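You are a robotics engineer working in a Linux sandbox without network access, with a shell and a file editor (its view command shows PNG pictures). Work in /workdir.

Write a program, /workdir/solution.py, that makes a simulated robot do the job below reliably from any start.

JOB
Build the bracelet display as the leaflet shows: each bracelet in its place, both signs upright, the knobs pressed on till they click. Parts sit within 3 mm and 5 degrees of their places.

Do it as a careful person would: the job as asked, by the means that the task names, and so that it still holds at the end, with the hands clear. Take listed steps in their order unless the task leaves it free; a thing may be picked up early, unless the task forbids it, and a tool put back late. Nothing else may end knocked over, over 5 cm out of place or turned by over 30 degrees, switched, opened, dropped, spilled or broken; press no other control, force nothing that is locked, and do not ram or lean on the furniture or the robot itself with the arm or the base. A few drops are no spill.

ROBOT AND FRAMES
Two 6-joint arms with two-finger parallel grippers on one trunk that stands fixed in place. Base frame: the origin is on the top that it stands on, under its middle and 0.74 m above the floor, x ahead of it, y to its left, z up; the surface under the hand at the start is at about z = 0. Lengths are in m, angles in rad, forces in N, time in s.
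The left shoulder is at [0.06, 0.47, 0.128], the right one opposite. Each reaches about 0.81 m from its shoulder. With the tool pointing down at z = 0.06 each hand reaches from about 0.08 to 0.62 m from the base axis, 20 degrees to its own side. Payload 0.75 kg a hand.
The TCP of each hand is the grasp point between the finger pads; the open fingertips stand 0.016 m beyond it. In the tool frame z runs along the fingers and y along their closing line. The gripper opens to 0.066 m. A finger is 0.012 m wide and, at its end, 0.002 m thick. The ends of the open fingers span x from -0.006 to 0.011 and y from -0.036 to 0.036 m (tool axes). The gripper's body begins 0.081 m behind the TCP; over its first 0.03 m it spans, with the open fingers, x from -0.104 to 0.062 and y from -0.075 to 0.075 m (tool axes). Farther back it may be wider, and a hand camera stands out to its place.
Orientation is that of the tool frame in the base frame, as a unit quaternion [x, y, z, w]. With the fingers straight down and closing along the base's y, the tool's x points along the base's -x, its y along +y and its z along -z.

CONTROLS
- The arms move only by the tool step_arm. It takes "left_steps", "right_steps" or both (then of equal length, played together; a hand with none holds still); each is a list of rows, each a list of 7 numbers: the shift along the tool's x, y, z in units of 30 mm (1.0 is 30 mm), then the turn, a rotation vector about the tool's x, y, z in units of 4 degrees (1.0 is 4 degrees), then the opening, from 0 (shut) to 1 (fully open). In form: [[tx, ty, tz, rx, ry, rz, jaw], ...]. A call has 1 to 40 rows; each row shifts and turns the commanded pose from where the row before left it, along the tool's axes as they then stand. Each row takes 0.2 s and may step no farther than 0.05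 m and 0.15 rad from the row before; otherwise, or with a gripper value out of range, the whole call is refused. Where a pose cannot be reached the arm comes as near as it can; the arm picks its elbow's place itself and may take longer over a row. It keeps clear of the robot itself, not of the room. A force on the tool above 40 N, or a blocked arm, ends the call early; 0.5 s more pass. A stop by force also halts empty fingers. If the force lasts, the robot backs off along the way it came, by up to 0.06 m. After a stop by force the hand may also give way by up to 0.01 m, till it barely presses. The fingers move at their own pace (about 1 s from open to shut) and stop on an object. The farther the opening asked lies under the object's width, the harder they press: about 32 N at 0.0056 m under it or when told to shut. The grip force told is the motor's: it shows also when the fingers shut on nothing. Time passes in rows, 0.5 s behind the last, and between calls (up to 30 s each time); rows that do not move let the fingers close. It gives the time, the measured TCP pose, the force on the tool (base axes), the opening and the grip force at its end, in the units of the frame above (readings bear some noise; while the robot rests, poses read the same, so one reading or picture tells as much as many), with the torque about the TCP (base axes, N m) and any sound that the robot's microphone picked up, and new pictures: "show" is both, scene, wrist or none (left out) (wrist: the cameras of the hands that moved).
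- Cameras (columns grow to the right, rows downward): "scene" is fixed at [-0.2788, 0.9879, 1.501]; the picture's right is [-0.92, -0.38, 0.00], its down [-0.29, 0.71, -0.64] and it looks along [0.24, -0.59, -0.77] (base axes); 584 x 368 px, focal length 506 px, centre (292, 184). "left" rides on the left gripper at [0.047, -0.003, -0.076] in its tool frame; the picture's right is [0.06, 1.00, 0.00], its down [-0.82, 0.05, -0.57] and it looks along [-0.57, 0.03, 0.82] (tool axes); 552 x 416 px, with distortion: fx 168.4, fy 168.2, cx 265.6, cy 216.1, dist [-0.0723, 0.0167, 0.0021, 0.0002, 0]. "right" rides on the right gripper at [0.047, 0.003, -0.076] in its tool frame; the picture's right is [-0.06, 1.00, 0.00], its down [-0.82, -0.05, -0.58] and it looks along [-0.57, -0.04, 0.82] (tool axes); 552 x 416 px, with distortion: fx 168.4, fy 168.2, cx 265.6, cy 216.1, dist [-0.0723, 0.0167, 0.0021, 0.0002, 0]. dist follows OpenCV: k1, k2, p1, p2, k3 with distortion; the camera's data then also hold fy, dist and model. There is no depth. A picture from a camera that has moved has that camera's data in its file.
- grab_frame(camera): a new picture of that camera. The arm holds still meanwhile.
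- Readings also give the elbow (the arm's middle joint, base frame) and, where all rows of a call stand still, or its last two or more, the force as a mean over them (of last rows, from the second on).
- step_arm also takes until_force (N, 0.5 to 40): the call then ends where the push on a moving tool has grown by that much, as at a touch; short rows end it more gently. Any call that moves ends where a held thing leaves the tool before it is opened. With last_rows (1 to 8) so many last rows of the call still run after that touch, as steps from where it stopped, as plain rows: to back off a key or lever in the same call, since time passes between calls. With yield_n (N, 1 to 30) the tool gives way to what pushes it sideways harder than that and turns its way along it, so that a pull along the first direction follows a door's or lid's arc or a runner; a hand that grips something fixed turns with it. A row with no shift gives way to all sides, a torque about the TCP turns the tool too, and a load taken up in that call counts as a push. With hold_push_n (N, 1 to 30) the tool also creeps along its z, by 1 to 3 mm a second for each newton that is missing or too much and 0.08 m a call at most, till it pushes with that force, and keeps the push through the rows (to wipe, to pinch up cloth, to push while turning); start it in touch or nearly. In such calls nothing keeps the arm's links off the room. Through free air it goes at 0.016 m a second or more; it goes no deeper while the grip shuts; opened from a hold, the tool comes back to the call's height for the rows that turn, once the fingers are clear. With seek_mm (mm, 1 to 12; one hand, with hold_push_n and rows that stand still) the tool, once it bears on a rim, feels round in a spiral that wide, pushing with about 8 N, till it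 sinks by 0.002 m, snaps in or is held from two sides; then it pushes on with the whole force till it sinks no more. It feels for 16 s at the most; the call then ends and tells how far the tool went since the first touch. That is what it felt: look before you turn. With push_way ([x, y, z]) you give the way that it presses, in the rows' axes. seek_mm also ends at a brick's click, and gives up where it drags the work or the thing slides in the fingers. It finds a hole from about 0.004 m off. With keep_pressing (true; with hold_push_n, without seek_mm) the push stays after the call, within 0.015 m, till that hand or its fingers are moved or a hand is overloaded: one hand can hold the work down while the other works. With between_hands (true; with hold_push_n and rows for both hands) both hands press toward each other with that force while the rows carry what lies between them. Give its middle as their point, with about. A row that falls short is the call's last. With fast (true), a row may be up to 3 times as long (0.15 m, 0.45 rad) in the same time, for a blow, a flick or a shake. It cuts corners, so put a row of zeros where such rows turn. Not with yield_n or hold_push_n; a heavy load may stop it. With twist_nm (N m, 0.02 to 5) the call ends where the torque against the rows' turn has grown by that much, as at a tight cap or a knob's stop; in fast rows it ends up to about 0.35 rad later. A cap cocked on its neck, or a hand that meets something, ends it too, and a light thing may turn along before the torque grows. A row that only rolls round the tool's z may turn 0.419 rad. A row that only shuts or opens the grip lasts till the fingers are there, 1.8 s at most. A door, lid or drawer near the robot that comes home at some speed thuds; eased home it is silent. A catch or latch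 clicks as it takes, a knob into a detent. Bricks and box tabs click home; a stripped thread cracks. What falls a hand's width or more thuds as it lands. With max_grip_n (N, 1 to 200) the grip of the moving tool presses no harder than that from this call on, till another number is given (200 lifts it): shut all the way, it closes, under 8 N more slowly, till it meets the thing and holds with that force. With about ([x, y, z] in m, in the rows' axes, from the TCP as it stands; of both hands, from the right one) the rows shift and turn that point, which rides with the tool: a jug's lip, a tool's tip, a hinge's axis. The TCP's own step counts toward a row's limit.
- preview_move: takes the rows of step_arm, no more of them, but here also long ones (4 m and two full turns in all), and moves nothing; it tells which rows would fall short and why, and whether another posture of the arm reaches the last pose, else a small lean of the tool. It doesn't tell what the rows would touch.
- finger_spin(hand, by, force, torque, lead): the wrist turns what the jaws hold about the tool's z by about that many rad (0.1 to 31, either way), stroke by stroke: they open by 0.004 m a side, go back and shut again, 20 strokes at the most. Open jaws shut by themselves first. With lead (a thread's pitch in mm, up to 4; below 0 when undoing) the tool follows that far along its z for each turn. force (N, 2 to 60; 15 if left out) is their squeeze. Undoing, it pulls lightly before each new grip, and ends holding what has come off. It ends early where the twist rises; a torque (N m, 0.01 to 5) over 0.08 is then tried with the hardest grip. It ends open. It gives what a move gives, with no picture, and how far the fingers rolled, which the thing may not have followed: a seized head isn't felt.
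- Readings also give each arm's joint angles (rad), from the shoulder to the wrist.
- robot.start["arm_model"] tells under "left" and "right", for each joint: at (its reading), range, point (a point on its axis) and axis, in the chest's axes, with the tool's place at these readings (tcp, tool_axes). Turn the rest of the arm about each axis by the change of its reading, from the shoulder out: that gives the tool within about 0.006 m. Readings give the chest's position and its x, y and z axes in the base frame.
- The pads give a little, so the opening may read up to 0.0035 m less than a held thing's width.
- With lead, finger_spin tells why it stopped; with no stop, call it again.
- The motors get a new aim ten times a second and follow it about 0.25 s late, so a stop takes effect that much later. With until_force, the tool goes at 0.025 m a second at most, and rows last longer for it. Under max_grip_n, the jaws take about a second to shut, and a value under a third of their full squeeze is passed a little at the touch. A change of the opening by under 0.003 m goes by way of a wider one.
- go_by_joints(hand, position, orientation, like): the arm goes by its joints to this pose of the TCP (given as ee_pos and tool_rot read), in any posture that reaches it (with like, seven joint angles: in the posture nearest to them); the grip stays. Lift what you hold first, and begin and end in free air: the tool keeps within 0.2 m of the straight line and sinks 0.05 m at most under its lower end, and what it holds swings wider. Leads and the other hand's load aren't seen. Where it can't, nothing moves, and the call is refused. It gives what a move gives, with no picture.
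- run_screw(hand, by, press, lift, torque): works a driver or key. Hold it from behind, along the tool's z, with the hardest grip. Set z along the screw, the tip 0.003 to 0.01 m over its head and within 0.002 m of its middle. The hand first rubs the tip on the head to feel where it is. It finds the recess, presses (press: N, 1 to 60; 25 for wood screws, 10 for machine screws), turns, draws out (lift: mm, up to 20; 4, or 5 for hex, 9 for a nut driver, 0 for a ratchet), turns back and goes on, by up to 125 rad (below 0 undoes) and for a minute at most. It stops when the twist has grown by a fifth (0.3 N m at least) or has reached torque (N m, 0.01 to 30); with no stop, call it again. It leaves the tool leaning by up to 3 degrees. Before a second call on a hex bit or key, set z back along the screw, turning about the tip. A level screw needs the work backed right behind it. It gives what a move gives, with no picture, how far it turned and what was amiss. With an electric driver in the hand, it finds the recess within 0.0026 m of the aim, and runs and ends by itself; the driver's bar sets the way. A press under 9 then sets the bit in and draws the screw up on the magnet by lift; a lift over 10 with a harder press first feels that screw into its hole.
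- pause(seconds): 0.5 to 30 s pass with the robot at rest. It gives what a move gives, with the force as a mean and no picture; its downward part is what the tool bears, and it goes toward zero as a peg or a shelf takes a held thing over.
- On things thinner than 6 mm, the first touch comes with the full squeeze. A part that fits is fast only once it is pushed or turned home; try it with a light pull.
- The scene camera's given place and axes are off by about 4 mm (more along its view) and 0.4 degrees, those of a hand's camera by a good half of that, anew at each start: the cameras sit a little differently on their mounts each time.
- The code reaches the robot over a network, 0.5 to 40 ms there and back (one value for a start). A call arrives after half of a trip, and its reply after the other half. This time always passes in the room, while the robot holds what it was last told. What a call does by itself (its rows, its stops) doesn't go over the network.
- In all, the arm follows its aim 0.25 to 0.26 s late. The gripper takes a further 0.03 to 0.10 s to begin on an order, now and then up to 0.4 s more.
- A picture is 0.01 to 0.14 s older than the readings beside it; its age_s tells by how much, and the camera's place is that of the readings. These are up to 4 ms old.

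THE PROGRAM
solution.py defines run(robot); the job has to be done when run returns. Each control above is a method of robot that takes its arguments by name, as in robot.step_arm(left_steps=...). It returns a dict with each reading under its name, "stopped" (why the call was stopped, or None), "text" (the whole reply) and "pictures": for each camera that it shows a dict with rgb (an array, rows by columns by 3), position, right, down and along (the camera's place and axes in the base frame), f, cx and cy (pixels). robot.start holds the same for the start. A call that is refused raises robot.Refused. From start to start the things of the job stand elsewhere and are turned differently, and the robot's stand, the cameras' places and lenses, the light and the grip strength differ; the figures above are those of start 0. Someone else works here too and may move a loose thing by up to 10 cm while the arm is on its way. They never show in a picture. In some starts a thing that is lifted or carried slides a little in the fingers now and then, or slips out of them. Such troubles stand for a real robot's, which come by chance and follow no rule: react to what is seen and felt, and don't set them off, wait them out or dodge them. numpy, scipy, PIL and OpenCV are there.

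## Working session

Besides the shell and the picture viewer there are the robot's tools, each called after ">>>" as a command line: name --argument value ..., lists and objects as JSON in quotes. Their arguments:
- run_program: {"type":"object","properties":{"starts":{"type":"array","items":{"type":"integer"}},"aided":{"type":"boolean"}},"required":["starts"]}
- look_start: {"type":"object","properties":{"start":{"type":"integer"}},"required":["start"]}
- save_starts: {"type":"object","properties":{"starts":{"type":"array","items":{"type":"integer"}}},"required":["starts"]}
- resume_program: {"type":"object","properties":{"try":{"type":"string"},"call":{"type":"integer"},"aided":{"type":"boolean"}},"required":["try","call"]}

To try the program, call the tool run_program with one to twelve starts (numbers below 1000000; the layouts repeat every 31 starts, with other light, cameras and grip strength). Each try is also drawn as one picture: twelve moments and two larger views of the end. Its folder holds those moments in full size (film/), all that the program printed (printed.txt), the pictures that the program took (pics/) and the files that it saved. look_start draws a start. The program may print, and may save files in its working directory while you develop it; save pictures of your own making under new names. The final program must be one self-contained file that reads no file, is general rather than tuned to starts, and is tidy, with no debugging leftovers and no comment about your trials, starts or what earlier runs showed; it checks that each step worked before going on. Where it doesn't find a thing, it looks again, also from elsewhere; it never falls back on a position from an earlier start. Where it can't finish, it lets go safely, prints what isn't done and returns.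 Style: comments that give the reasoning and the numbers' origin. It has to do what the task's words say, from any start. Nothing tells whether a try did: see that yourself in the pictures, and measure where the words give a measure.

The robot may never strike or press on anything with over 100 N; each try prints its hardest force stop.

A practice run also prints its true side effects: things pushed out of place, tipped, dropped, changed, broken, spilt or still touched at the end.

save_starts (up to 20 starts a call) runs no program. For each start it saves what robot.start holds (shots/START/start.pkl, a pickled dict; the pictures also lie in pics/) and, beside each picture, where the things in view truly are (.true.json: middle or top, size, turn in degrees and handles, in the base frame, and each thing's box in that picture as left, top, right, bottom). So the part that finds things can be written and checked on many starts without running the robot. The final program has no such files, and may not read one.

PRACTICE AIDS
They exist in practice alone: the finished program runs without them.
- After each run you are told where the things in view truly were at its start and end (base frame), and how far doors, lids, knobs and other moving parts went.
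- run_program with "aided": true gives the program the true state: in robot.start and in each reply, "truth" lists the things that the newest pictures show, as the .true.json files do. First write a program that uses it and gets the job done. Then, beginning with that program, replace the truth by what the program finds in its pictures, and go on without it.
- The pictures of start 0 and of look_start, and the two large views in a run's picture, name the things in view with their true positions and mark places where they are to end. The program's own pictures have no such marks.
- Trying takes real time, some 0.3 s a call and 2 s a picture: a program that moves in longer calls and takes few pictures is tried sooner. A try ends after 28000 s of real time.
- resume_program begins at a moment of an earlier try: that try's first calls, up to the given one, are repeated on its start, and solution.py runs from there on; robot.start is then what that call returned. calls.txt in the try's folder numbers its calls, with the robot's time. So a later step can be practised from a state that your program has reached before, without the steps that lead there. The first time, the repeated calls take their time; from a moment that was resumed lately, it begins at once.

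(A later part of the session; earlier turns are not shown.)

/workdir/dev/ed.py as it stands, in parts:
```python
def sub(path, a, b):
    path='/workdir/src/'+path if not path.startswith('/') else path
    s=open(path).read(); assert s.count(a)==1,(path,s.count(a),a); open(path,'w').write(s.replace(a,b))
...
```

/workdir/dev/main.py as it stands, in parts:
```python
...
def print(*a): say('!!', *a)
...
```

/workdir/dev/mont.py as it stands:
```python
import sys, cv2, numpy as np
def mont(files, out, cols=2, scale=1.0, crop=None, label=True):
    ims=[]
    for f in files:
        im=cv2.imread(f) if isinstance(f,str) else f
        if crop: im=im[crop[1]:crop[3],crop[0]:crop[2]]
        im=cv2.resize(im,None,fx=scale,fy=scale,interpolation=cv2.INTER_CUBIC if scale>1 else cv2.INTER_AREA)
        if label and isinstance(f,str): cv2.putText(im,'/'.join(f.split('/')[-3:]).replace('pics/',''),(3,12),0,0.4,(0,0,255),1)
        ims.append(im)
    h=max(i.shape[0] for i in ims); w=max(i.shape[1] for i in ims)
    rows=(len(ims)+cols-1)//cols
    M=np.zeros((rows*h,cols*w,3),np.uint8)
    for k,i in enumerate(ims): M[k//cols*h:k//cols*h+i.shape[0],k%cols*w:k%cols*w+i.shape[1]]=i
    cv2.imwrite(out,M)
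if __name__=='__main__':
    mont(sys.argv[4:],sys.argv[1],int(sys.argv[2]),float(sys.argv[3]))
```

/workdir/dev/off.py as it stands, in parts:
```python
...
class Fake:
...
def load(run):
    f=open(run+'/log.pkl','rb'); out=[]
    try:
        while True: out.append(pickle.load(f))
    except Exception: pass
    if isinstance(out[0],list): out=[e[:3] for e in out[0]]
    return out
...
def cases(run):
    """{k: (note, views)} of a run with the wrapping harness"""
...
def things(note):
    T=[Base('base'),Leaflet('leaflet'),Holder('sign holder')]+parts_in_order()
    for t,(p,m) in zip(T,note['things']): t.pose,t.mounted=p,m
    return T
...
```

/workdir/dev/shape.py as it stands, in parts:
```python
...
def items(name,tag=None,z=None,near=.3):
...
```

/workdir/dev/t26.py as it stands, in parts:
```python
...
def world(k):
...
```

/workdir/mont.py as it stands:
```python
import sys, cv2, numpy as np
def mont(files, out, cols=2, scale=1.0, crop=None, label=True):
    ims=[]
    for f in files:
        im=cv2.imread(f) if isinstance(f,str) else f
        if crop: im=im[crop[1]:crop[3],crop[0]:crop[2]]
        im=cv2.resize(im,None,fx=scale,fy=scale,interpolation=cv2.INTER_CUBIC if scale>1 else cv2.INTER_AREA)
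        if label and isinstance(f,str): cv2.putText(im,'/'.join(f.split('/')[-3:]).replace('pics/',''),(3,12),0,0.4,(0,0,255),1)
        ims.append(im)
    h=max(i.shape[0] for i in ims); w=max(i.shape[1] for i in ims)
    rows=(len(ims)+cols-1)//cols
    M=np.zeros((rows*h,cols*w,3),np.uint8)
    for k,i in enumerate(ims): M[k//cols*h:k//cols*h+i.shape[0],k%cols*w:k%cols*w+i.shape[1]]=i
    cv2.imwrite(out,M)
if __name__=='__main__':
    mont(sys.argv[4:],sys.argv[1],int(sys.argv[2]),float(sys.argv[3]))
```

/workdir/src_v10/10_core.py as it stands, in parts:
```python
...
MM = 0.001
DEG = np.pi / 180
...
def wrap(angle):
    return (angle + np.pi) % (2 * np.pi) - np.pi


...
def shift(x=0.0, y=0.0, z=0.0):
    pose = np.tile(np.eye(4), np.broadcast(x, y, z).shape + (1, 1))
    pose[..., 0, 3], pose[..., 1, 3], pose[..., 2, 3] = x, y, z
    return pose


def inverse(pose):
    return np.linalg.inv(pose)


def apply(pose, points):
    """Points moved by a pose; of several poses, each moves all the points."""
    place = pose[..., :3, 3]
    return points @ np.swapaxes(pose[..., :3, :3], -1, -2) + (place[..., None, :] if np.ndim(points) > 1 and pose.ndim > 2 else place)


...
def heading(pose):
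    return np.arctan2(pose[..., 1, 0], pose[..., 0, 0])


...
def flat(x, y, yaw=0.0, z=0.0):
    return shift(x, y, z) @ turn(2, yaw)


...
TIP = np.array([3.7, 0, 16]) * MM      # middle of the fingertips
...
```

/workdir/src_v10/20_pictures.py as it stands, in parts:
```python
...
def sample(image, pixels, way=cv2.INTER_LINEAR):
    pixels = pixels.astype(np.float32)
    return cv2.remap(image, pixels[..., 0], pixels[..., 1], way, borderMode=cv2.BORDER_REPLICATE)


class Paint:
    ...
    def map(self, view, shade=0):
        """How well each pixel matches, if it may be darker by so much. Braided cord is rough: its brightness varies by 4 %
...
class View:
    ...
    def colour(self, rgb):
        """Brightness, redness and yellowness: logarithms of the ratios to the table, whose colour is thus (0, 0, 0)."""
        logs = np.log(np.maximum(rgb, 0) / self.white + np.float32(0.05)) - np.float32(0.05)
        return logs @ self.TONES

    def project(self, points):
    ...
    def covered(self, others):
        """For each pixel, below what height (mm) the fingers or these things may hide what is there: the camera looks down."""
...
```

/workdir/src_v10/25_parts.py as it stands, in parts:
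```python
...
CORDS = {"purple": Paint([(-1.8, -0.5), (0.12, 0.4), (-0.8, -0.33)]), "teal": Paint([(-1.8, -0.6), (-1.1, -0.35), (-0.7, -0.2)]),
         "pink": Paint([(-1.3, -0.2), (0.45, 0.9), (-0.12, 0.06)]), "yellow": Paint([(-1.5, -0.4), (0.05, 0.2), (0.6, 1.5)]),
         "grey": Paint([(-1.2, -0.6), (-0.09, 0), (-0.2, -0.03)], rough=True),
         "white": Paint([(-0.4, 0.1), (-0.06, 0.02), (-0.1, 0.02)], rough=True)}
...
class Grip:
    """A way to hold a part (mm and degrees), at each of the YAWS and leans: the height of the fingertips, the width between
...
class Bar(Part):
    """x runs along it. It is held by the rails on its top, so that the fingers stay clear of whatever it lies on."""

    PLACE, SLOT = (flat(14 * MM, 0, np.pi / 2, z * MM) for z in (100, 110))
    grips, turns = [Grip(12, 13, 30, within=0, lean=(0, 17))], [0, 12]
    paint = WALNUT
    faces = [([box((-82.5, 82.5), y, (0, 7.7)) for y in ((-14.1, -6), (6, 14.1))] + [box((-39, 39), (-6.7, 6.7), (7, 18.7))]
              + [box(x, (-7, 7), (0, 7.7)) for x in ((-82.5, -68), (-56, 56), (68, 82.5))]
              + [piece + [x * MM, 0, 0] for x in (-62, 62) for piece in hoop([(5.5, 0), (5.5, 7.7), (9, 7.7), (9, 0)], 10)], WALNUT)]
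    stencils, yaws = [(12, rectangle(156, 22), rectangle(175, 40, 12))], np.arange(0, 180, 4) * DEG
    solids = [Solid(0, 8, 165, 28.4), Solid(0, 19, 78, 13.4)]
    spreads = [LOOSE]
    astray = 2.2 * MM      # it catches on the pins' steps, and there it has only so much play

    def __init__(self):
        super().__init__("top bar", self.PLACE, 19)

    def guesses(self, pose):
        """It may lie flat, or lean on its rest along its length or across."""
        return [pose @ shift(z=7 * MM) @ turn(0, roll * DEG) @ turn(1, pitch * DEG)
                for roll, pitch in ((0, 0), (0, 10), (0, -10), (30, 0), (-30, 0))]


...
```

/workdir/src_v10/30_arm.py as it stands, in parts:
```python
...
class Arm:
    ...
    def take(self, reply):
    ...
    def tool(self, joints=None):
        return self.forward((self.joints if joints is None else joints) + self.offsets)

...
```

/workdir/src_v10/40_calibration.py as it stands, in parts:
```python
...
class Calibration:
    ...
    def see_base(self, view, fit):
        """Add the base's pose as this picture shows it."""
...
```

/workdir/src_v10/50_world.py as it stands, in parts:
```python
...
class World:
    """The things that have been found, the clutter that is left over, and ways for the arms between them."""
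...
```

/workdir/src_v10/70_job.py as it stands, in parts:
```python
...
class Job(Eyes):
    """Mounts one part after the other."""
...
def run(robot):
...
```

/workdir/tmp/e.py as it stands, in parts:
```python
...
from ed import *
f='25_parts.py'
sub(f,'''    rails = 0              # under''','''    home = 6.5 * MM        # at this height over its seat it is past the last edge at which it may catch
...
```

```bash
cd /workdir; for r in 030_start23 031_start30 037_start15 039_start10 039_start7; do echo == $r; grep -A9 '^top c' runs/$r/out.txt | head -14 | cut -c1-130; done; sed -n 60,143p src/10_core.py
```

```text
== 030_start23
top c400 r g0 y180 l0 $0.2 
 look#83 0.83 [-0.1 1.2 1.4][-0.8 2.3 0.1] T[-3.4 -0.8 0.9]y-0
 last#84 0.76 [-0.0 1.3 -0.5][-0.1 -0.0 0.0]
!! top bar: it isn't in the fingers
!! find top bar [135.0 -90.4 -0.2] T[-0.6 -2.2 1.2]y-0
top c422 r g0 y0 l0 $0.2 
 look#85 0.93 [0.0 0.0 -0.4][0.4 -1.1 -0.0] T[-0.5 -2.2 1.6]y-0
 last#86 0.92 [-0.2 0.1 0.1][0.0 -0.0 -0.0]
 held#87 0.83 w11.9 [-0.0 -0.3 -0.4][0.2 -0.1 -0.1]
 held#88 0.88  [0.1 0.0 0.1][0.1 -0.2 0.0]
 held#89 0.84  [-0.3 -0.0 -0.4][-0.0 0.4 -0.0] T[0.1 -0.1 0.1]y0
 base#90 1.00 [0.1 -0.3 -0.5]
 feel 19 14 8 3
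 release [0.4 0.8 1.3]
== 031_start30
top c477 r g0 y0 l0 $0.3 
 look#88 0.66 [-3.5 -1.2 4.7][-2.4 -3.8 0.5] T[3.1 -1.6 2.1]y-0
 last#89 0.60 [-0.1 0.2 -0.2][0.0 -0.0 -0.1]
!! top bar: it isn't in the fingers
!! find top bar [215.2 -101.8 12.8] T[-0.3 -0.9 0.0]y-0
top c497 r g0 y0 l-12 $0.5 
 look#90 0.81 [-0.3 0.1 -0.9][-0.2 -1.9 -0.1] T[0.3 -1.1 0.9]y-0
 last#91 0.83 [0.2 -0.2 0.1][0.1 0.0 0.1]
 held#92 0.80 w11.9 [0.7 -0.3 -0.1][0.3 2.0 -0.6]
 held#93 0.89  [0.0 0.0 0.0][0.0 -0.0 -0.0]
 held#94 0.82  [-0.2 0.0 -0.1][-0.0 0.2 0.1] T[0.8 -0.9 0.2]y-0
 base#95 1.00 [-0.4 0.2 -0.5]
 feel 14 11 8 6
 release [0.0 0.2 1.9]
== 037_start15
top c134 r g0 y180 l0 $0.2 
 look#17 0.82 [1.4 -0.3 1.3][1.5 -8.2 -0.0] T[0.4 -0.4 -2.2]y0
 last#18 0.78 [-0.1 0.2 -0.3][-0.0 0.0 0.2]
 held#19 0.83 w11.8 [0.3 -0.1 -0.7][0.0 -0.2 -0.3]
 held#20 1.00  [0.1 -0.0 -0.3][0.1 0.0 0.0]
!! top bar: stopped in row 8 (right hand): the held thing left the tool; the commanded pose is now the measured one
!! find top bar [252.0 -6.0 1.8] T[0.3 -1.3 -1.7]y-1
top c161 r g0 y0 l0 $1.5 
 look#21 0.86 [-0.6 0.4 -0.6][-0.8 8.5 -0.2] T[-0.4 -1.8 -1.1]y-0
 last#22 0.84 [-0.4 -0.5 -0.1][0.1 -0.0 0.0]
 held#23 0.66 w11.8 [0.8 -0.4 -0.3][0.3 -0.5 -0.0]
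 held#24 0.83  [-0.2 -0.0 -0.1][0.2 0.1 -0.3]
 held#25 0.67  [0.1 -0.0 -0.8][0.2 0.5 -0.1] T[0.0 0.2 -2.0]y-0t1
 base#26 1.00 [0.3 -0.1 -0.2]
== 039_start10
top c462 r g0 y0 l-12 $0.8 
 look#83 0.91 [-0.5 1.2 0.6][-0.1 0.7 0.0] T[1.4 -3.8 1.6]y0
 last#84 0.89 [-0.1 0.2 0.1][-0.0 -0.0 0.0]
!! top bar: it isn't in the fingers
!! find top bar [161.4 -100.1 1.9] T[1.4 -4.4 0.5]y0
top c496 r g0 y180 l-12 $0.8 
 look#85 0.92 [-0.5 -0.3 -0.5][0.4 -1.7 0.0] T[2.2 -4.0 1.0]y0
 last#86 0.94 [-0.0 -0.0 -0.1][-0.0 -0.0 -0.1]
 held#87 0.89 w11.5 [-2.5 -0.2 1.0][0.1 -0.3 0.1]
 held#88 0.95  [0.3 0.0 0.4][0.0 -0.4 0.0]
 held#89 0.85  [0.1 -0.0 0.2][0.1 -0.2 0.0] T[1.0 -0.0 0.6]y1
 base#90 1.00 [-0.7 0.4 -0.0]
 feel 17 11 4
 release [0.1 0.2 2.5]
== 039_start7
top c555 r g0 y180 l12 $1.9 
 look#97 0.89 [-0.1 -2.1 3.0][-3.3 -0.2 1.3] T[0.2 0.8 1.8]y-1t33
 settle [0.8 -0.1 2.2]
 last#98 0.86 [0.1 0.3 0.7][0.0 0.0 -0.1]
 held#99 0.77 w12.1 [-0.6 0.1 -1.0][-0.2 -0.6 -0.1]
 held#100 0.80  [0.0 -0.2 -1.3][0.1 -0.1 0.2]
 held#101 0.71  [-0.2 -0.3 -3.2][-0.2 2.9 -0.5] T[0.9 0.5 -4.8]y-0t1
 base#102 1.00 [0.0 0.0 -0.4]
!! find base [397.3 -86.9 0.4]
 held#103 0.77  [-0.0 -0.1 -0.8][-0.1 0.6 -0.3] T[23.6 -12.8 -5.6]y-1t3
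--
top c611 r g0 y180 l0 $0.5 
 look#107 0.89 [0.1 -1.6 -0.4][0.1 -8.7 -0.5] T[210.7 -69.3 0.7]y-1
 last#108 0.93 [0.3 0.0 0.3][-0.2 0.0 0.1]
    """Points moved by a pose; of several poses, each moves all the points."""
    place = pose[..., :3, 3]
    return points @ np.swapaxes(pose[..., :3, :3], -1, -2) + (place[..., None, :] if np.ndim(points) > 1 and pose.ndim > 2 else place)


def nudged(pose, step):
    """The pose shifted by step[:3] and turned about its own origin by step[3:], in outer axes."""
    out = shift(*np.moveaxis(pose[..., :3, 3] + step[..., :3], -1, 0))
    out[..., :3, :3] = Rotation.from_rotvec(step[..., 3:]).as_matrix() @ pose[..., :3, :3]
    return out


def difference(a, b):
    """The step with which nudged(b, step) is a."""
    turned = Rotation.from_matrix(a[..., :3, :3] @ np.swapaxes(b[..., :3, :3], -1, -2))
    return np.concatenate([a[..., :3, 3] - b[..., :3, 3], turned.as_rotvec()], -1)


def heading(pose):
    return np.arctan2(pose[..., 1, 0], pose[..., 0, 0])


def tilt(pose):
    return np.arccos(np.clip(pose[..., 2, 2], -1, 1))


def flat(x, y, yaw=0.0, z=0.0):
    return shift(x, y, z) @ turn(2, yaw)


def hand_pose(position, yaw=0.0, lean=0.0, roll=0.0):
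    """Fingers down; with a lean they point ahead, towards the yaw, with the camera behind them."""
    return shift(*position) @ turn(2, yaw) @ turn(1, np.pi - lean) @ turn(0, roll)


# ------------------------------------------------------------------ shapes (lists of convex pieces)

def box(x, y, z):
    return np.array([(a, b, c) for a in x for b in y for c in z]) * MM


def lathe(profile, sides=32):
    """A convex body of revolution from (radius, height) pairs in mm."""
    a = np.arange(sides) * 2 * np.pi / sides
    return np.vstack([np.c_[r * np.cos(a), r * np.sin(a), np.full(sides, z)] for r, z in profile]) * MM


def hoop(profile, count=20):
    """A ring with this convex section, cut into convex segments."""
    rim = lathe(profile, count).reshape(len(profile), count, 3)
    return [np.vstack([rim[:, k - 1], rim[:, k]]) for k in range(count)]


def rounded_box(x, y, z, radius):
    ball = unit(np.array([(a, b, c) for a in (0, 1, 2) for b in (0, 1, 2) for c in (0, 1, 2)][1:], float))
    signs = box((-1, 1), (-1, 1), (-1, 1)) / MM
    return np.vstack([corner + (ball - 1) * sign * radius * MM for corner, sign in zip(box(x, y, z), signs)])


# One finger in tool axes (mm), y counted outwards from its tip; triangulated from hand-camera pictures.
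FINGER = [np.array(p) * MM for p in (
    [(-1, 0, 16), (8.5, 0, 16), (9.3, 3, 14), (-1, 3, 14), (20, 6, -38), (20, 26, -38), (-26, 7, -50), (-26, 27, -50)],
    [(x, y, z) for y in (7, 28) for x, z in ((20, -38), (28, -48), (25, -59), (20, -81), (-19, -81), (-22, -59), (-26, -50))])]
# Straight edges of a finger's outline: two ends (mm), and the way to the background.
FINGER_EDGES = [((-1.9, 0.15, 12.5), (-23.6, 6.3, -46.0), (-1, 0, 0)), ((7.5, 0, 16.2), (0, -0.2, 15.6), (0, 0, 1)),
                ((9.3, 2.9, 13.4), (16.05, 17.6, -20.3), (1, 0, 0)), ((-18.4, 7.75, -60.4), (-18.45, 7.75, -66.4), (-1, 0, 0)),
                ((16.95, 7.5, -55.2), (5.95, 7.5, -55.2), (0, 0, 1))]
# Balls (x, y, z, radius) round a finger; and round the rail, the housing on the far side, the camera and the wrist,
# which are the task's figures, split up as the pictures show them.
FINGER_BALLS = np.array([(3.7, 1.5, 12, 4), (3, 4, 3, 6.5), (-4, 7, -9, 7.5), (7, 8, -8, 7.5), (-7, 10, -22, 10), (9, 12, -21, 10),
                         (-11, 14, -38, 13), (11, 16, -35, 13), (-14, 17, -54, 16), (17, 17, -51, 16), (0, 17, -70, 21)]) * MM
PALM_BALLS = np.array([(x, y, -98, 20) for x in (-12, 12) for y in (-58, -29, 0, 29, 58)] + [(48, 0, -88, 19), (45, 0, -115, 22)]
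                      + [(x, 0, z, 32) for x in (-95, -62) for z in (-110, -130)] + [(0, 0, z, 42) for z in (-130, -165, -200)]) * MM
TIP = np.array([3.7, 0, 16]) * MM      # middle of the fingertips
FULL_OPENING = 66 * MM


def fingers(opening):
    return [(piece + [0, opening / 2, 0]) * [1, side, 1] for side in (-1, 1) for piece in FINGER]


def moved(pose, balls):
    centres = apply(pose, balls[:, :3])
    return np.concatenate([centres, np.broadcast_to(balls[:, 3:], centres.shape[:-1] + (1,))], -1)
```

```bash
cd /workdir/dev; cat > t104.py <<'E'
from off import *
# trace after overlay k: tool tip in the part's axes
log=load('../runs/'+sys.argv[1]); k0=int(sys.argv[2]); N=int(sys.argv[3]); job=Job(Fake(log[0][2])); A={a.side:a for a in job.arms}; on=0
for e in log:
    if e[0]=='note':
        if e[2]['k']==k0: on=N; n=e[2]; a=A[n['side']]; a.offsets=n['offsets']; B=n['pose']
    elif on and e[0]=='step_arm':
        on-=1; a.take(e[2]); rows=np.array(e[1][a.side+'_steps'])
        print(len(rows),(apply(inverse(B)@a.tool(),TIP)*1e3).round(1),np.round(e[2][a.side+'_contact_force']),'w%.1f'%(a.opening*1e3),e[2].get('heard',''),'%.1f'%e[2]['t'])
    elif on and e[0]=='grab_frame':
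        t=e[2].get('truth'); t=t['things'] if isinstance(t,dict) else t
        print('pic',[(np.round(np.array(x['centre'])*1e3),x['yaw'],x['tilt']) for x in t if x['name']==n['thing']])
E
for c in "030_start23 84" "031_start30 89" "039_start10 84"; do echo $c; python3 t104.py $c 11; done
```

```text
030_start23 84
031_start30 89
039_start10 84
3 [ 0.3  0.2 10.9] [2. 3. 5.] w29.9  548.8
1 [-0.8  0.3 11. ] [ 1.  2. -1.] w29.9  549.6
1 [-0.7 -0.1 10.9] [-0.  2.  1.] w29.9  550.3
1 [ 0.9 -0.8 10.7] [0. 4. 1.] w29.9  551.1
1 [ 0.6 -0.6 10.7] [ 2.  5. -0.] w29.9  551.8
1 [ 0.5 -0.5 10.6] [ 2.  7. -0.] w29.9  552.6
1 [-0.6 -0.1 10.1] [3. 8. 1.] w29.9  553.3
1 [-2.4  0.3 10.7] [-3. -8. -3.] w29.9  554.0
1 [ 0.2 -0.4 10.2] [0. 2. 1.] w29.9  554.7
1 [-0.8  0.1 10.5] [-1. -2. -3.] w29.9  555.5
1 [-0.9  0.2 10.6] [ 0. -0.  0.] w29.9  556.2Traceback (most recent call last):
  File "/workdir/dev/t104.py", line 3, in <module>
    log=load('../runs/'+sys.argv[1]); k0=int(sys.argv[2]); N=int(sys.argv[3]); job=Job(Fake(log[0][2])); A={a.side:a for a in job.arms}; on=0
  File "/workdir/dev/off.py", line 8, in load
    f=open(run+'/log.pkl','rb'); out=[]
FileNotFoundError: [Errno 2] No such file or directory: '../runs/030_start23/log.pkl'
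Traceback (most recent call last):
  File "/workdir/dev/t104.py", line 3, in <module>
    log=load('../runs/'+sys.argv[1]); k0=int(sys.argv[2]); N=int(sys.argv[3]); job=Job(Fake(log[0][2])); A={a.side:a for a in job.arms}; on=0
  File "/workdir/dev/off.py", line 8, in load
    f=open(run+'/log.pkl','rb'); out=[]
FileNotFoundError: [Errno 2] No such file or directory: '../runs/031_start30/log.pkl'
```

```bash
cd /workdir/dev; python3 t104.py 039_start10 84 19 | tail -10; ls ../runs/*/log.pkl | cut -d/ -f3 | tr '\n' ' '; df -h /workdir | tail -1; python3 ov.py 2>&1 | tail -1; cat ov.py; ls ../runs/039_start10/o08[3-7]* ../runs/030_start23/o08[3-7]* ../runs/031_start30/o0{88,89,90,91,92}*
```

```text
1 [-0.8  0.1 10.5] [-1. -2. -3.] w29.9  555.5
1 [-0.9  0.2 10.6] [ 0. -0.  0.] w29.9  556.2
1 [-0.8  0.1 10.7] [-1. -4.  0.] w29.9  556.9
1 [ 1.3 -0.2 10.2] [2. 6. 0.] w29.9  557.6
1 [ 1.4 -0.3 10.1] [2. 8. 1.] w26.8  558.5
1 [ 1.3 -0.7 10.2] [ 0. -3. -1.] w29.4  560.6
3 [-0.7 -0.2 40.1] [-1. -2. -7.] w29.4  561.7
3 [-2.9  0.4 70.3] [-1. -2. -7.] w29.4  562.8
3 [ -5.4   1.2 100.6] [-1. -1. -7.] w29.4  563.9
3 [ -6.7   1.7 130.7] [-0. -1. -7.] w29.4  565.0
005_start0 005_start1 006_start0 006_start1 006_start2 006_start35 006_start4 006_start47 007_start1 008_start0 008_start1 009_start10 009_start12 009_start17 009_start22 009_start27 009_start28 009_start3 009_start30 009_start6 009_start7 010_start7 011_start10 011_start12 011_start17 011_start22 011_start27 011_start3 011_start30 015_start3 016_start3 017_start3 018_start3 019_start0 020_start0 024_start1 024_start12 025_start1 026_start1 026_start12 027_start33 029_start47 030_start33 030_start35 031_start33 031_start35 031_start47 033_start33 033_start35 033_start47 033_start61 034_start125 036_start146 037_start0 037_start1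 037_start11 037_start13 037_start14 037_start15 037_start3 037_start5 037_start8 037_start9 038_start11 038_start13 038_start15 038_start22 038_start27 038_start6 039_start10 039_start12 039_start13 039_start151 039_start27 039_start28 039_start3 039_start37 039_start7 039_start8 040_start10 040_start12 040_start146 040_start151 040_start2 040_start27 040_start28 040_start7 /dev/vda        252G   11G   71G  14% /
IndexError: list index out of range
# ov.py run cols scale x0 y0 w h(half-res px of first view; or 'a') ks... : montage of overlays
import sys,cv2,glob,numpy as np
run=sys.argv[1]; cols=int(sys.argv[2]); s=float(sys.argv[3]); ims=[]
for n in sys.argv[4:]:
    k,_,v=n.partition('.'); v=int(v or 0)
    f=glob.glob('/workdir/runs/%s/o%03d_*.jpg'%(run,int(k)))[0]; im=cv2.imread(f)[:660,1104*v+180:1104*v+940]; im=cv2.resize(im,None,fx=s,fy=s,interpolation=cv2.INTER_AREA if s<1 else cv2.INTER_CUBIC)
    cv2.putText(im,n,(3,16),0,.6,(0,0,255),2); ims.append(im)
while len(ims)%cols: ims.append(ims[0]*0)
cv2.imwrite('/workdir/tmp/a.png',np.vstack([np.hstack(ims[i:i+cols]) for i in range(0,len(ims),cols)]))
../runs/030_start23/o083_look_top.jpg
../runs/030_start23/o084_last_top.jpg
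../runs/030_start23/o085_look_top.jpg
../runs/030_start23/o086_last_top.jpg
../runs/030_start23/o087_held_top.jpg
../runs/031_start30/o088_look_top.jpg
../runs/031_start30/o089_last_top.jpg
../runs/031_start30/o090_look_top.jpg
../runs/031_start30/o091_last_top.jpg
../runs/031_start30/o092_held_top.jpg
../runs/039_start10/o083_look_top.jpg
../runs/039_start10/o084_last_top.jpg
../runs/039_start10/o085_look_top.jpg
../runs/039_start10/o086_last_top.jpg
../runs/039_start10/o087_held_top.jpg
```

```bash
cd /workdir/dev; python3 - <<'E'
from ed import *
sub('25_parts.py','''    """x runs along it. It is held by the rails on its top, so that the fingers stay clear of whatever it lies on."""
''','''    """x runs along it. It is held by the rails on its top, so that the fingers stay clear of whatever it lies on. They open
    less than it is wide, and go right down to its top: the rails are only 11 mm high, and it may slide by 8."""
''')
sub('25_parts.py',"Grip(12, 13, 30, within=0, lean=(0, 17))","Grip(8.5, 13, 23, within=0, lean=(0, 17))")
E
cat > t105.py <<'E'
# collect ring cases (table top views, seated views, in-hand) with truth
from off import *
from multiprocessing import Pool
def work(run):
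    out=[]
    try: C=cases(run)
    except Exception as e: return out
    for k,(n,V) in C.items():
        if 'bracelet' not in n['thing'] or n['what'] not in('look','held','last') or not V[-1].truth: continue
        T=things(n); b=[x for x in V[-1].truth if x['name']=='display base']; ts=[x for x in V[-1].truth if x['name']==n['thing']]
        if not ts: continue
        if b: B=b[0]
        dyaw=wrap(heading(T[0].pose)-(B['yaw']+90)*DEG)
        out.append(dict(run=run[8:],k=k,what=n['what'],name=n['thing'].split()[0],pose=n['pose'],yaw=wrap(ts[0]['yaw']*DEG+dyaw),true=ts[0],base=B,V=V,things=n['things'],held=n['held']))
    for c in out:
        for v in c['V']: v.arm.robot=None; v.arm.reply=None; v.truth=None
    return out
if __name__=='__main__':
    runs=[r for r in sorted(glob.glob('../runs/0[234]*')) if glob.glob(r+'/log.pkl') and r[8:11]>='024']
    with Pool(6) as p: R=sum(p.map(work,runs),[])
    import collections; print(collections.Counter((c['what'],c['pose'][2,3]>.015) for c in R))
    pickle.dump([c for c in R if c['what']=='look'],open('../tmp/rings_look.pkl','wb')); pickle.dump([c for c in R if c['what']!='look'],open('../tmp/rings_held.pkl','wb'))
E
nproc; free -g | head -2; time python3 t105.py; ls -la ../tmp/rings_*; sed -n 1,95p ../src/20_pictures.py
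```

```text
2
               total        used        free      shared  buff/cache   available
Mem:               3           0           2           0           1           3
Counter({('held', np.True_): 445, ('look', np.True_): 196, ('look', np.False_): 129, ('last', np.False_): 128, ('held', np.False_): 125})
-rw-r--r-- 1 agent agent 644148013 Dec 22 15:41 ../tmp/rings_held.pkl
-rw-r--r-- 1 agent agent 481057772 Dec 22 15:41 ../tmp/rings_look.pkl


# ------------------------------------------------------------------ pictures

WORK_AREA = np.array([[-0.08, -0.60], [0.68, 0.40]])      # the part of the table that the hands can reach


def grid(low, high, cell):
    """Points (rows: y, columns: x) that cover a rectangle of the table."""
    x, y = np.meshgrid(np.arange(low[0], high[0], cell), np.arange(low[1], high[1], cell))
    return np.stack([x, y, 0 * x], -1)


def sample(image, pixels, way=cv2.INTER_LINEAR):
    pixels = pixels.astype(np.float32)
    return cv2.remap(image, pixels[..., 0], pixels[..., 1], way, borderMode=cv2.BORDER_REPLICATE)


class Paint:
    """Ranges of brightness, redness and yellowness (see View.colour); several ranges are alternatives."""

    SOFTNESS = np.float32([0.2, 0.05, 0.06])

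    def __init__(self, *ranges, rough=False, fringe=0.2):
        """fringe: by so many pixels its edges may all seem to lie inside or outside of the true ones."""
        self.ranges, self.rough, self.fringe = np.float32(ranges), rough, fringe

    def match(self, colour, shade=0):
        best = 0
        for low, high in self.ranges.transpose(0, 2, 1):
            beyond = (colour - np.clip(colour, low - np.float32([shade, 0, 0]), high)) / self.SOFTNESS
            best = np.maximum(best, np.exp(-0.5 * (beyond ** 2).sum(-1)))
        return best

    def map(self, view, shade=0):
        """How well each pixel matches, if it may be darker by so much. Braided cord is rough: its brightness varies by 4 %
        or more, the table's by 1 %."""
        colour = view.colour(view.rgb)
        if not self.rough:
            return self.match(colour, shade)
        smooth = cv2.GaussianBlur(colour, (0, 0), 1.5)
        roughness = cv2.GaussianBlur(np.abs(colour - smooth)[..., 0], (0, 0), 1.2)
        return self.match(smooth, shade) * np.clip(roughness / 0.02 - 0.75, 0, 1)


class View:
    """A hand camera's picture, with its lens and its camera's pose (x right, y down, z along the view)."""

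    TONES = np.float32([[1 / 3, 1, 0.5], [1 / 3, -1, 0.5], [1 / 3, 0, -1]])      # brightness, redness and yellowness from RGB

    def __init__(self, picture, arm):
        self.rgb = np.asarray(picture["rgb"])
        self.focal = np.array([picture["f"], picture["fy"]])
        self.centre = np.array([picture["cx"], picture["cy"]])
        self.dist = np.array(picture["dist"], float)
        self.arm, self.joints, self.opening = arm, arm.joints.copy(), arm.opening
        self.update()
        # Most of the work area is bare table: its colour, out of the shadows, tells exposure and colour cast.
        pixels = self.project(grid(*WORK_AREA, 0.015).reshape(-1, 3))
        seen = self.read(self.rgb, pixels[self.shows(pixels)]).astype(np.float32)
        seen = seen[np.argsort(seen.sum(1))][len(seen) // 2:len(seen) * 9 // 10]
        self.white = np.median(seen, axis=0) if len(seen) else np.float32([200, 200, 200])

    def update(self):
        """Take the camera's pose from the arm's calibration, and mask the fingers."""
        self.tool = self.arm.tool(self.joints)
        self.pose = self.tool @ self.arm.mount
        self.hidden = 255 * cv2.dilate(self.mask(fingers(self.opening), self.tool), np.ones((5, 5), np.uint8))
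        self.hidden[-30:] = 255      # the palm may show along the lower border
        self.covers = {}
        return self

    def colour(self, rgb):
        """Brightness, redness and yellowness: logarithms of the ratios to the table, whose colour is thus (0, 0, 0)."""
        logs = np.log(np.maximum(rgb, 0) / self.white + np.float32(0.05)) - np.float32(0.05)
        return logs @ self.TONES

    def project(self, points):
        p = (points - self.pose[:3, 3]) @ self.pose[:3, :3]
        # Points far outside the picture, or behind the camera, are held at three focal lengths.
        z = np.maximum(p[..., 2], np.hypot(p[..., 0], p[..., 1]) / 3 + 1e-9)
        x, y = p[..., 0] / z, p[..., 1] / z
        r2 = x * x + y * y
        k1, k2, p1, p2, k3 = self.dist
        a = 1 + r2 * (k1 + r2 * (k2 + r2 * k3))
        return np.stack([x * a + 2 * p1 * x * y + p2 * (r2 + 2 * x * x),
                         y * a + 2 * p2 * x * y + p1 * (r2 + 2 * y * y)], -1) * self.focal + self.centre

    def read(self, image, pixels):
        height, width = self.rgb.shape[:2]
        at = np.clip(np.rint(pixels).astype(int), 0, [width - 1, height - 1])
        return image[at[..., 1], at[..., 0]]

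    def shows(self, pixels, hidden=None, heights=0.0):
        """Whether what lies at these pixels, at these heights, is in sight (see covered)."""
real	0m32.207s
user	0m56.549s
sys	0m5.024s
```

```bash
cd /workdir/dev; rm ../tmp/rings_held.pkl; cat > t106.py <<'E'
from off import *
R=pickle.load(open('../tmp/rings_look.pkl','rb'))
for c in R:
    for v in c['V']: v.covers={}
tab=[c for c in R if c['pose'][2,3]<.015]
ang=np.arange(-180,180,.5)*DEG; sec=np.arange(-10,191,8)*DEG
def surf(a,s): return np.stack([np.cos(a)*(27+4*np.cos(s)),np.sin(a)*(27+4*np.cos(s)),8+8*np.sin(s)+0*a],-1)*MM
rad=np.arange(19,42,.4)*MM
P=np.stack(np.broadcast_arrays(np.cos(ang)*rad[:,None],np.sin(ang)*rad[:,None],13*MM),-1)
rows=[]
for name in CORDS:
    ims=[]
    for c in tab:
        if c['name']!=name: continue
        v=c['V'][0]; pose=flat(*c['pose'][:2,3],c['yaw'],c['pose'][2,3])
        ims.append(sample(v.rgb.astype(np.float32),v.project(apply(pose,P)))/v.white*200)
    print(name,len(ims),'yaw err',np.round([wrap(heading(c['pose'])-c['yaw'])/DEG for c in tab if c['name']==name],1))
    rows+=[np.mean(ims,0),ims[0]]
im=np.clip(np.vstack(rows),0,255).astype(np.uint8)
cv2.imwrite('../tmp/a.png',cv2.resize(im[...,::-1],None,fx=1.7,fy=1.3,interpolation=cv2.INTER_CUBIC))
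E
python3 t106.py
```

```text
purple 26 yaw err [-0.7 -0.4 -0.4  0.9  0.6  1.2  0.1  0.5  0.8  0.8 -1.2  0.2  0.8  0.4  0.1 -0.3 -0.7 -0.1  0.6  0.3 -0.1 -0.1 -0.2  0.2  0.5  1.1]
teal 19 yaw err [-3.5  0.1 -0.2 -1.1 -1.   0.7 -1.5 -0.5  0.8  0.6 -0.9 -3.4 -0.  -0.7 -0.2 -0.4 -0.4  0.8  0.8]
pink 19 yaw err [-0.2 -0.9 -1.5 -0.4 -0.4  1.  -0.5  0.9  0.5  1.2  0.7 -0.1  0.5 -0.2 -0.2  0.1  0.1  0.8  0.5]
yellow 24 yaw err [ 0.3  0.5  1.3 -0.2  1.4 -0.1  0.8 -0.1 -0.4  1.2  1.  -0.   0.5  0.3  0.7  1.2  0.8  0.8  0.1  0.5  0.8  0.6  1.1 -0.3]
grey 19 yaw err [-1.1 -1.4 -0.  -0.4 -0.1 -0.3 -1.5 -0.9 -1.3 -2.1 -1.3 -0.3  0.4 -0.7 -0.5 -0.7  0.2 -0.5 -1. ]
white 22 yaw err [-0.4  0.3 -0.7 -1.5 -0.3 -0.1  2.4  2.7 -0.2  0.4  1.9 -1.2  3.1  0.4 -0.3  0.4 -1.5 -0.2 -0.2 -4.1  3.9  0.7]
```

View /workdir/tmp/a.png

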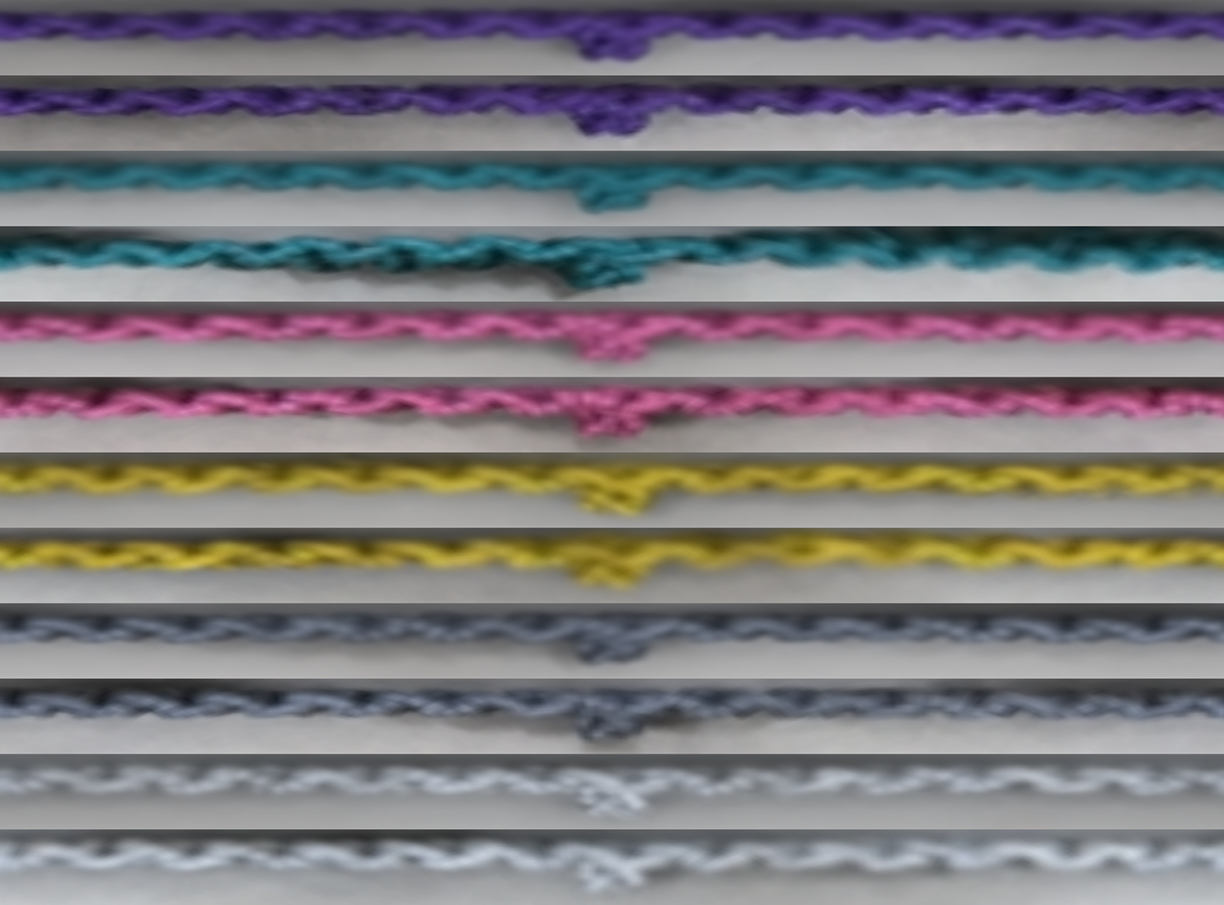

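```bash
cd /workdir/dev; cat > t107.py <<'E'
from off import *
R=pickle.load(open('../tmp/rings_look.pkl','rb'))
tab=[c for c in R if c['pose'][2,3]<.015]
ang=np.arange(0,360,1.)*DEG; rad=np.arange(21,33.1,1)*MM
P=np.stack(np.broadcast_arrays(np.cos(ang)*rad[:,None],np.sin(ang)*rad[:,None],14*MM),-1)
w=np.abs(wrap(ang))>14*DEG
for name in CORDS:
    ims=[]
    for c in tab:
        if c['name']!=name: continue
        v=c['V'][0]; pose=flat(*c['pose'][:2,3],c['yaw'],c['pose'][2,3])
        b=v.colour(sample(v.rgb,v.project(apply(pose,P))))[...,0]; ims.append((b-b.mean(1,keepdims=True))*w)
    F=np.fft.rfft(np.mean(ims,0),axis=1)/180; pw=np.sqrt((np.abs(F[2:-2])**2).mean(0)); pw[:6]=0
    top=np.argsort(-pw)[:5]; print(name,[(int(k),round(float(pw[k]),3)) for k in top])
    k=top[0]; print('   amp',np.abs(F[:,k]).round(2),'\n   ph',(np.angle(F[:,k])/DEG).round(0))
E
python3 t107.py
```

```text
purple [(14, 0.149), (28, 0.066), (15, 0.044), (13, 0.025), (8, 0.023)]
   amp [0.01 0.06 0.14 0.2  0.25 0.24 0.09 0.07 0.07 0.04 0.03 0.01 0.01] 
   ph [-170.  134.  123.  119.  115.  106.   98.  -63.  -40.   82.  139.  -11.   14.]
teal [(14, 0.13), (28, 0.061), (12, 0.033), (15, 0.021), (8, 0.02)]
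   amp [0.01 0.02 0.06 0.16 0.24 0.22 0.08 0.05 0.05 0.03 0.04 0.01 0.  ] 
   ph [-157.  154.  129.  118.  111.  105.  107.  -70.  -45.  114.  143.  176.   23.]
pink [(14, 0.145), (28, 0.061), (15, 0.04), (29, 0.035), (13, 0.03)]
   amp [0.01 0.04 0.11 0.19 0.25 0.22 0.07 0.1  0.12 0.06 0.02 0.01 0.01] 
   ph [131. 131. 133. 128. 122. 113.  97. -59. -56. -48. -54. -28.  35.]
yellow [(14, 0.155), (28, 0.081), (15, 0.039), (29, 0.026), (13, 0.024)]
   amp [0.   0.01 0.07 0.19 0.27 0.25 0.11 0.07 0.12 0.09 0.02 0.   0.  ] 
   ph [ -73. -139.  142.  122.  110.  102.  100.  -78.  -76.  -70.  -63. -116.  -98.]
grey [(14, 0.165), (28, 0.076), (15, 0.041), (29, 0.028), (42, 0.025)]
   amp [0.01 0.05 0.13 0.23 0.29 0.25 0.07 0.11 0.12 0.03 0.01 0.01 0.01] 
   ph [176. 145. 137. 131. 123. 111. 102. -65. -51. -11. 135.   1.  30.]
white [(14, 0.12), (28, 0.062), (13, 0.028), (12, 0.024), (7, 0.02)]
   amp [0.01 0.02 0.07 0.14 0.18 0.15 0.04 0.09 0.14 0.12 0.06 0.01 0.  ] 
   ph [162. 148. 133. 120. 109. 101.  94. -80. -74. -62. -56. -62.  71.]
```

```bash
cd /workdir/dev; sed -n 95,125p ../src/20_pictures.py; cat > t108.py <<'E'
# slim ring cases: brightness + cover per view
from off import *
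from multiprocessing import Pool
class V2(View):
    def __init__(s,v,others):
        s.focal,s.centre,s.dist,s.pose,s.tool=v.focal,v.centre,v.dist,v.pose,v.tool
        s.bright=v.colour(v.rgb)[...,0].astype(np.float16); s.cover=v.covered(others); s.rgb=np.zeros((416,552,0)); s.hidden=None
def work(run):
    out=[]
    try: C=cases(run)
    except Exception as e: return
    B=None
    for k in sorted(C):
        n,V=C.pop(k)
        if not V[-1].truth: continue
        b=[x for x in V[-1].truth if x['name']=='display base']
        if b: B=b[0]
        if 'bracelet' not in n['thing'] or n['what'] not in('look','held','last'): continue
        T=things(n); ts=[x for x in V[-1].truth if x['name']==n['thing']]
        if not ts: continue
        others=[t for t in T if t.pose is not None and t.name!=n['thing']]
        if n['what']=='look' and n['pose'][2,3]>.015:      # redo the cameras' correction by the base
            job=Job.__new__(Job); job.base=T[0]; job.parts=T[3:]; job.world=World([]); job.world.things=T; job.locate=lambda *a:0
            fixed=T[0].pose.copy(); job.see_base(V); T[0].pose=fixed
        M=T[0].pose@inverse(flat(*B['centre'][:2],(B['yaw']+90)*DEG)); x=ts[0]
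        true=M@flat(*x['centre'][:2],x['yaw']*DEG,x['centre'][2]-.009)@shift(-.003)
        out.append(dict(run=run[8:],k=k,what=n['what'],name=n['thing'].split()[0],pose=n['pose'],true=true,tilt=x['tilt'],base=T[0].pose,V=[V2(v,others) for v in V]))
    pickle.dump(out,open('../tmp/br_%s.pkl'%run[8:],'wb'))
if __name__=='__main__':
    import t108
    runs=[r for r in sorted(glob.glob('../runs/0[234]*')) if glob.glob(r+'/log.pkl') and r[8:11]>='024']
    with Pool(2) as p: p.map(t108.work,runs,1)
E
rm ../tmp/rings_look.pkl; time python3 t108.py; du -shc ../tmp/br_* | tail -1
```

```text
        """Whether what lies at these pixels, at these heights, is in sight (see covered)."""
        height, width = self.rgb.shape[:2]
        inside = ((pixels >= 3) & (pixels <= [width - 4, height - 4])).all(-1)
        return inside & (self.read(self.hidden if hidden is None else hidden, pixels) <= np.clip(heights / MM + 1.5, 0, 254))

    def rims(self, pieces, pose, spacing):
        """For each piece, points round its silhouette, so many pixels apart, and the rim's direction there."""
        eye = apply(inverse(pose), self.pose[:3, 3])
        for piece in pieces:
            rays = unit(piece - eye)
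            x, y, z = ahead = unit(rays.sum(0))
            across = np.array([[-z, 0, x], [x * y, -x * x - z * z, y * z]])
            plane = np.float32(rays @ across.T / np.maximum(rays @ ahead, 1e-3)[:, None])
            corners = cv2.convexHull(plane, returnPoints=False)[:, 0]
            if cv2.contourArea(plane[corners], oriented=True) < 0:
                corners = corners[::-1]
            corners = np.append(corners, corners[0])
            arc = np.cumsum(np.append(0, np.linalg.norm(np.diff(rays[corners], axis=0), axis=1) + 1e-9))
            count = max(8, int(arc[-1] * self.focal[0] / spacing))
            at = (np.arange(count) + 0.5) * arc[-1] / count
            edge = np.searchsorted(arc, at) - 1
            along = np.diff(piece[corners], axis=0)[edge]
            points = piece[corners[edge]] + along * ((at - arc[edge]) / np.diff(arc)[edge])[:, None]
            yield apply(pose, points), unit(along) @ pose[:3, :3].T

    def polygons(self, rims):
        """The rims in the picture, in eighths of a pixel; of those behind the camera, nothing."""
        points = np.vstack(rims)
        ends = np.cumsum([len(rim) for rim in rims])[:-1]
        ahead = (points - self.pose[:3, 3]) @ self.pose[:3, 2] > 0
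        pixels = np.rint(self.project(points) * 8).astype(np.int32)
804M	total
real	0m50.121s
user	1m32.284s
sys	0m2.165s
```

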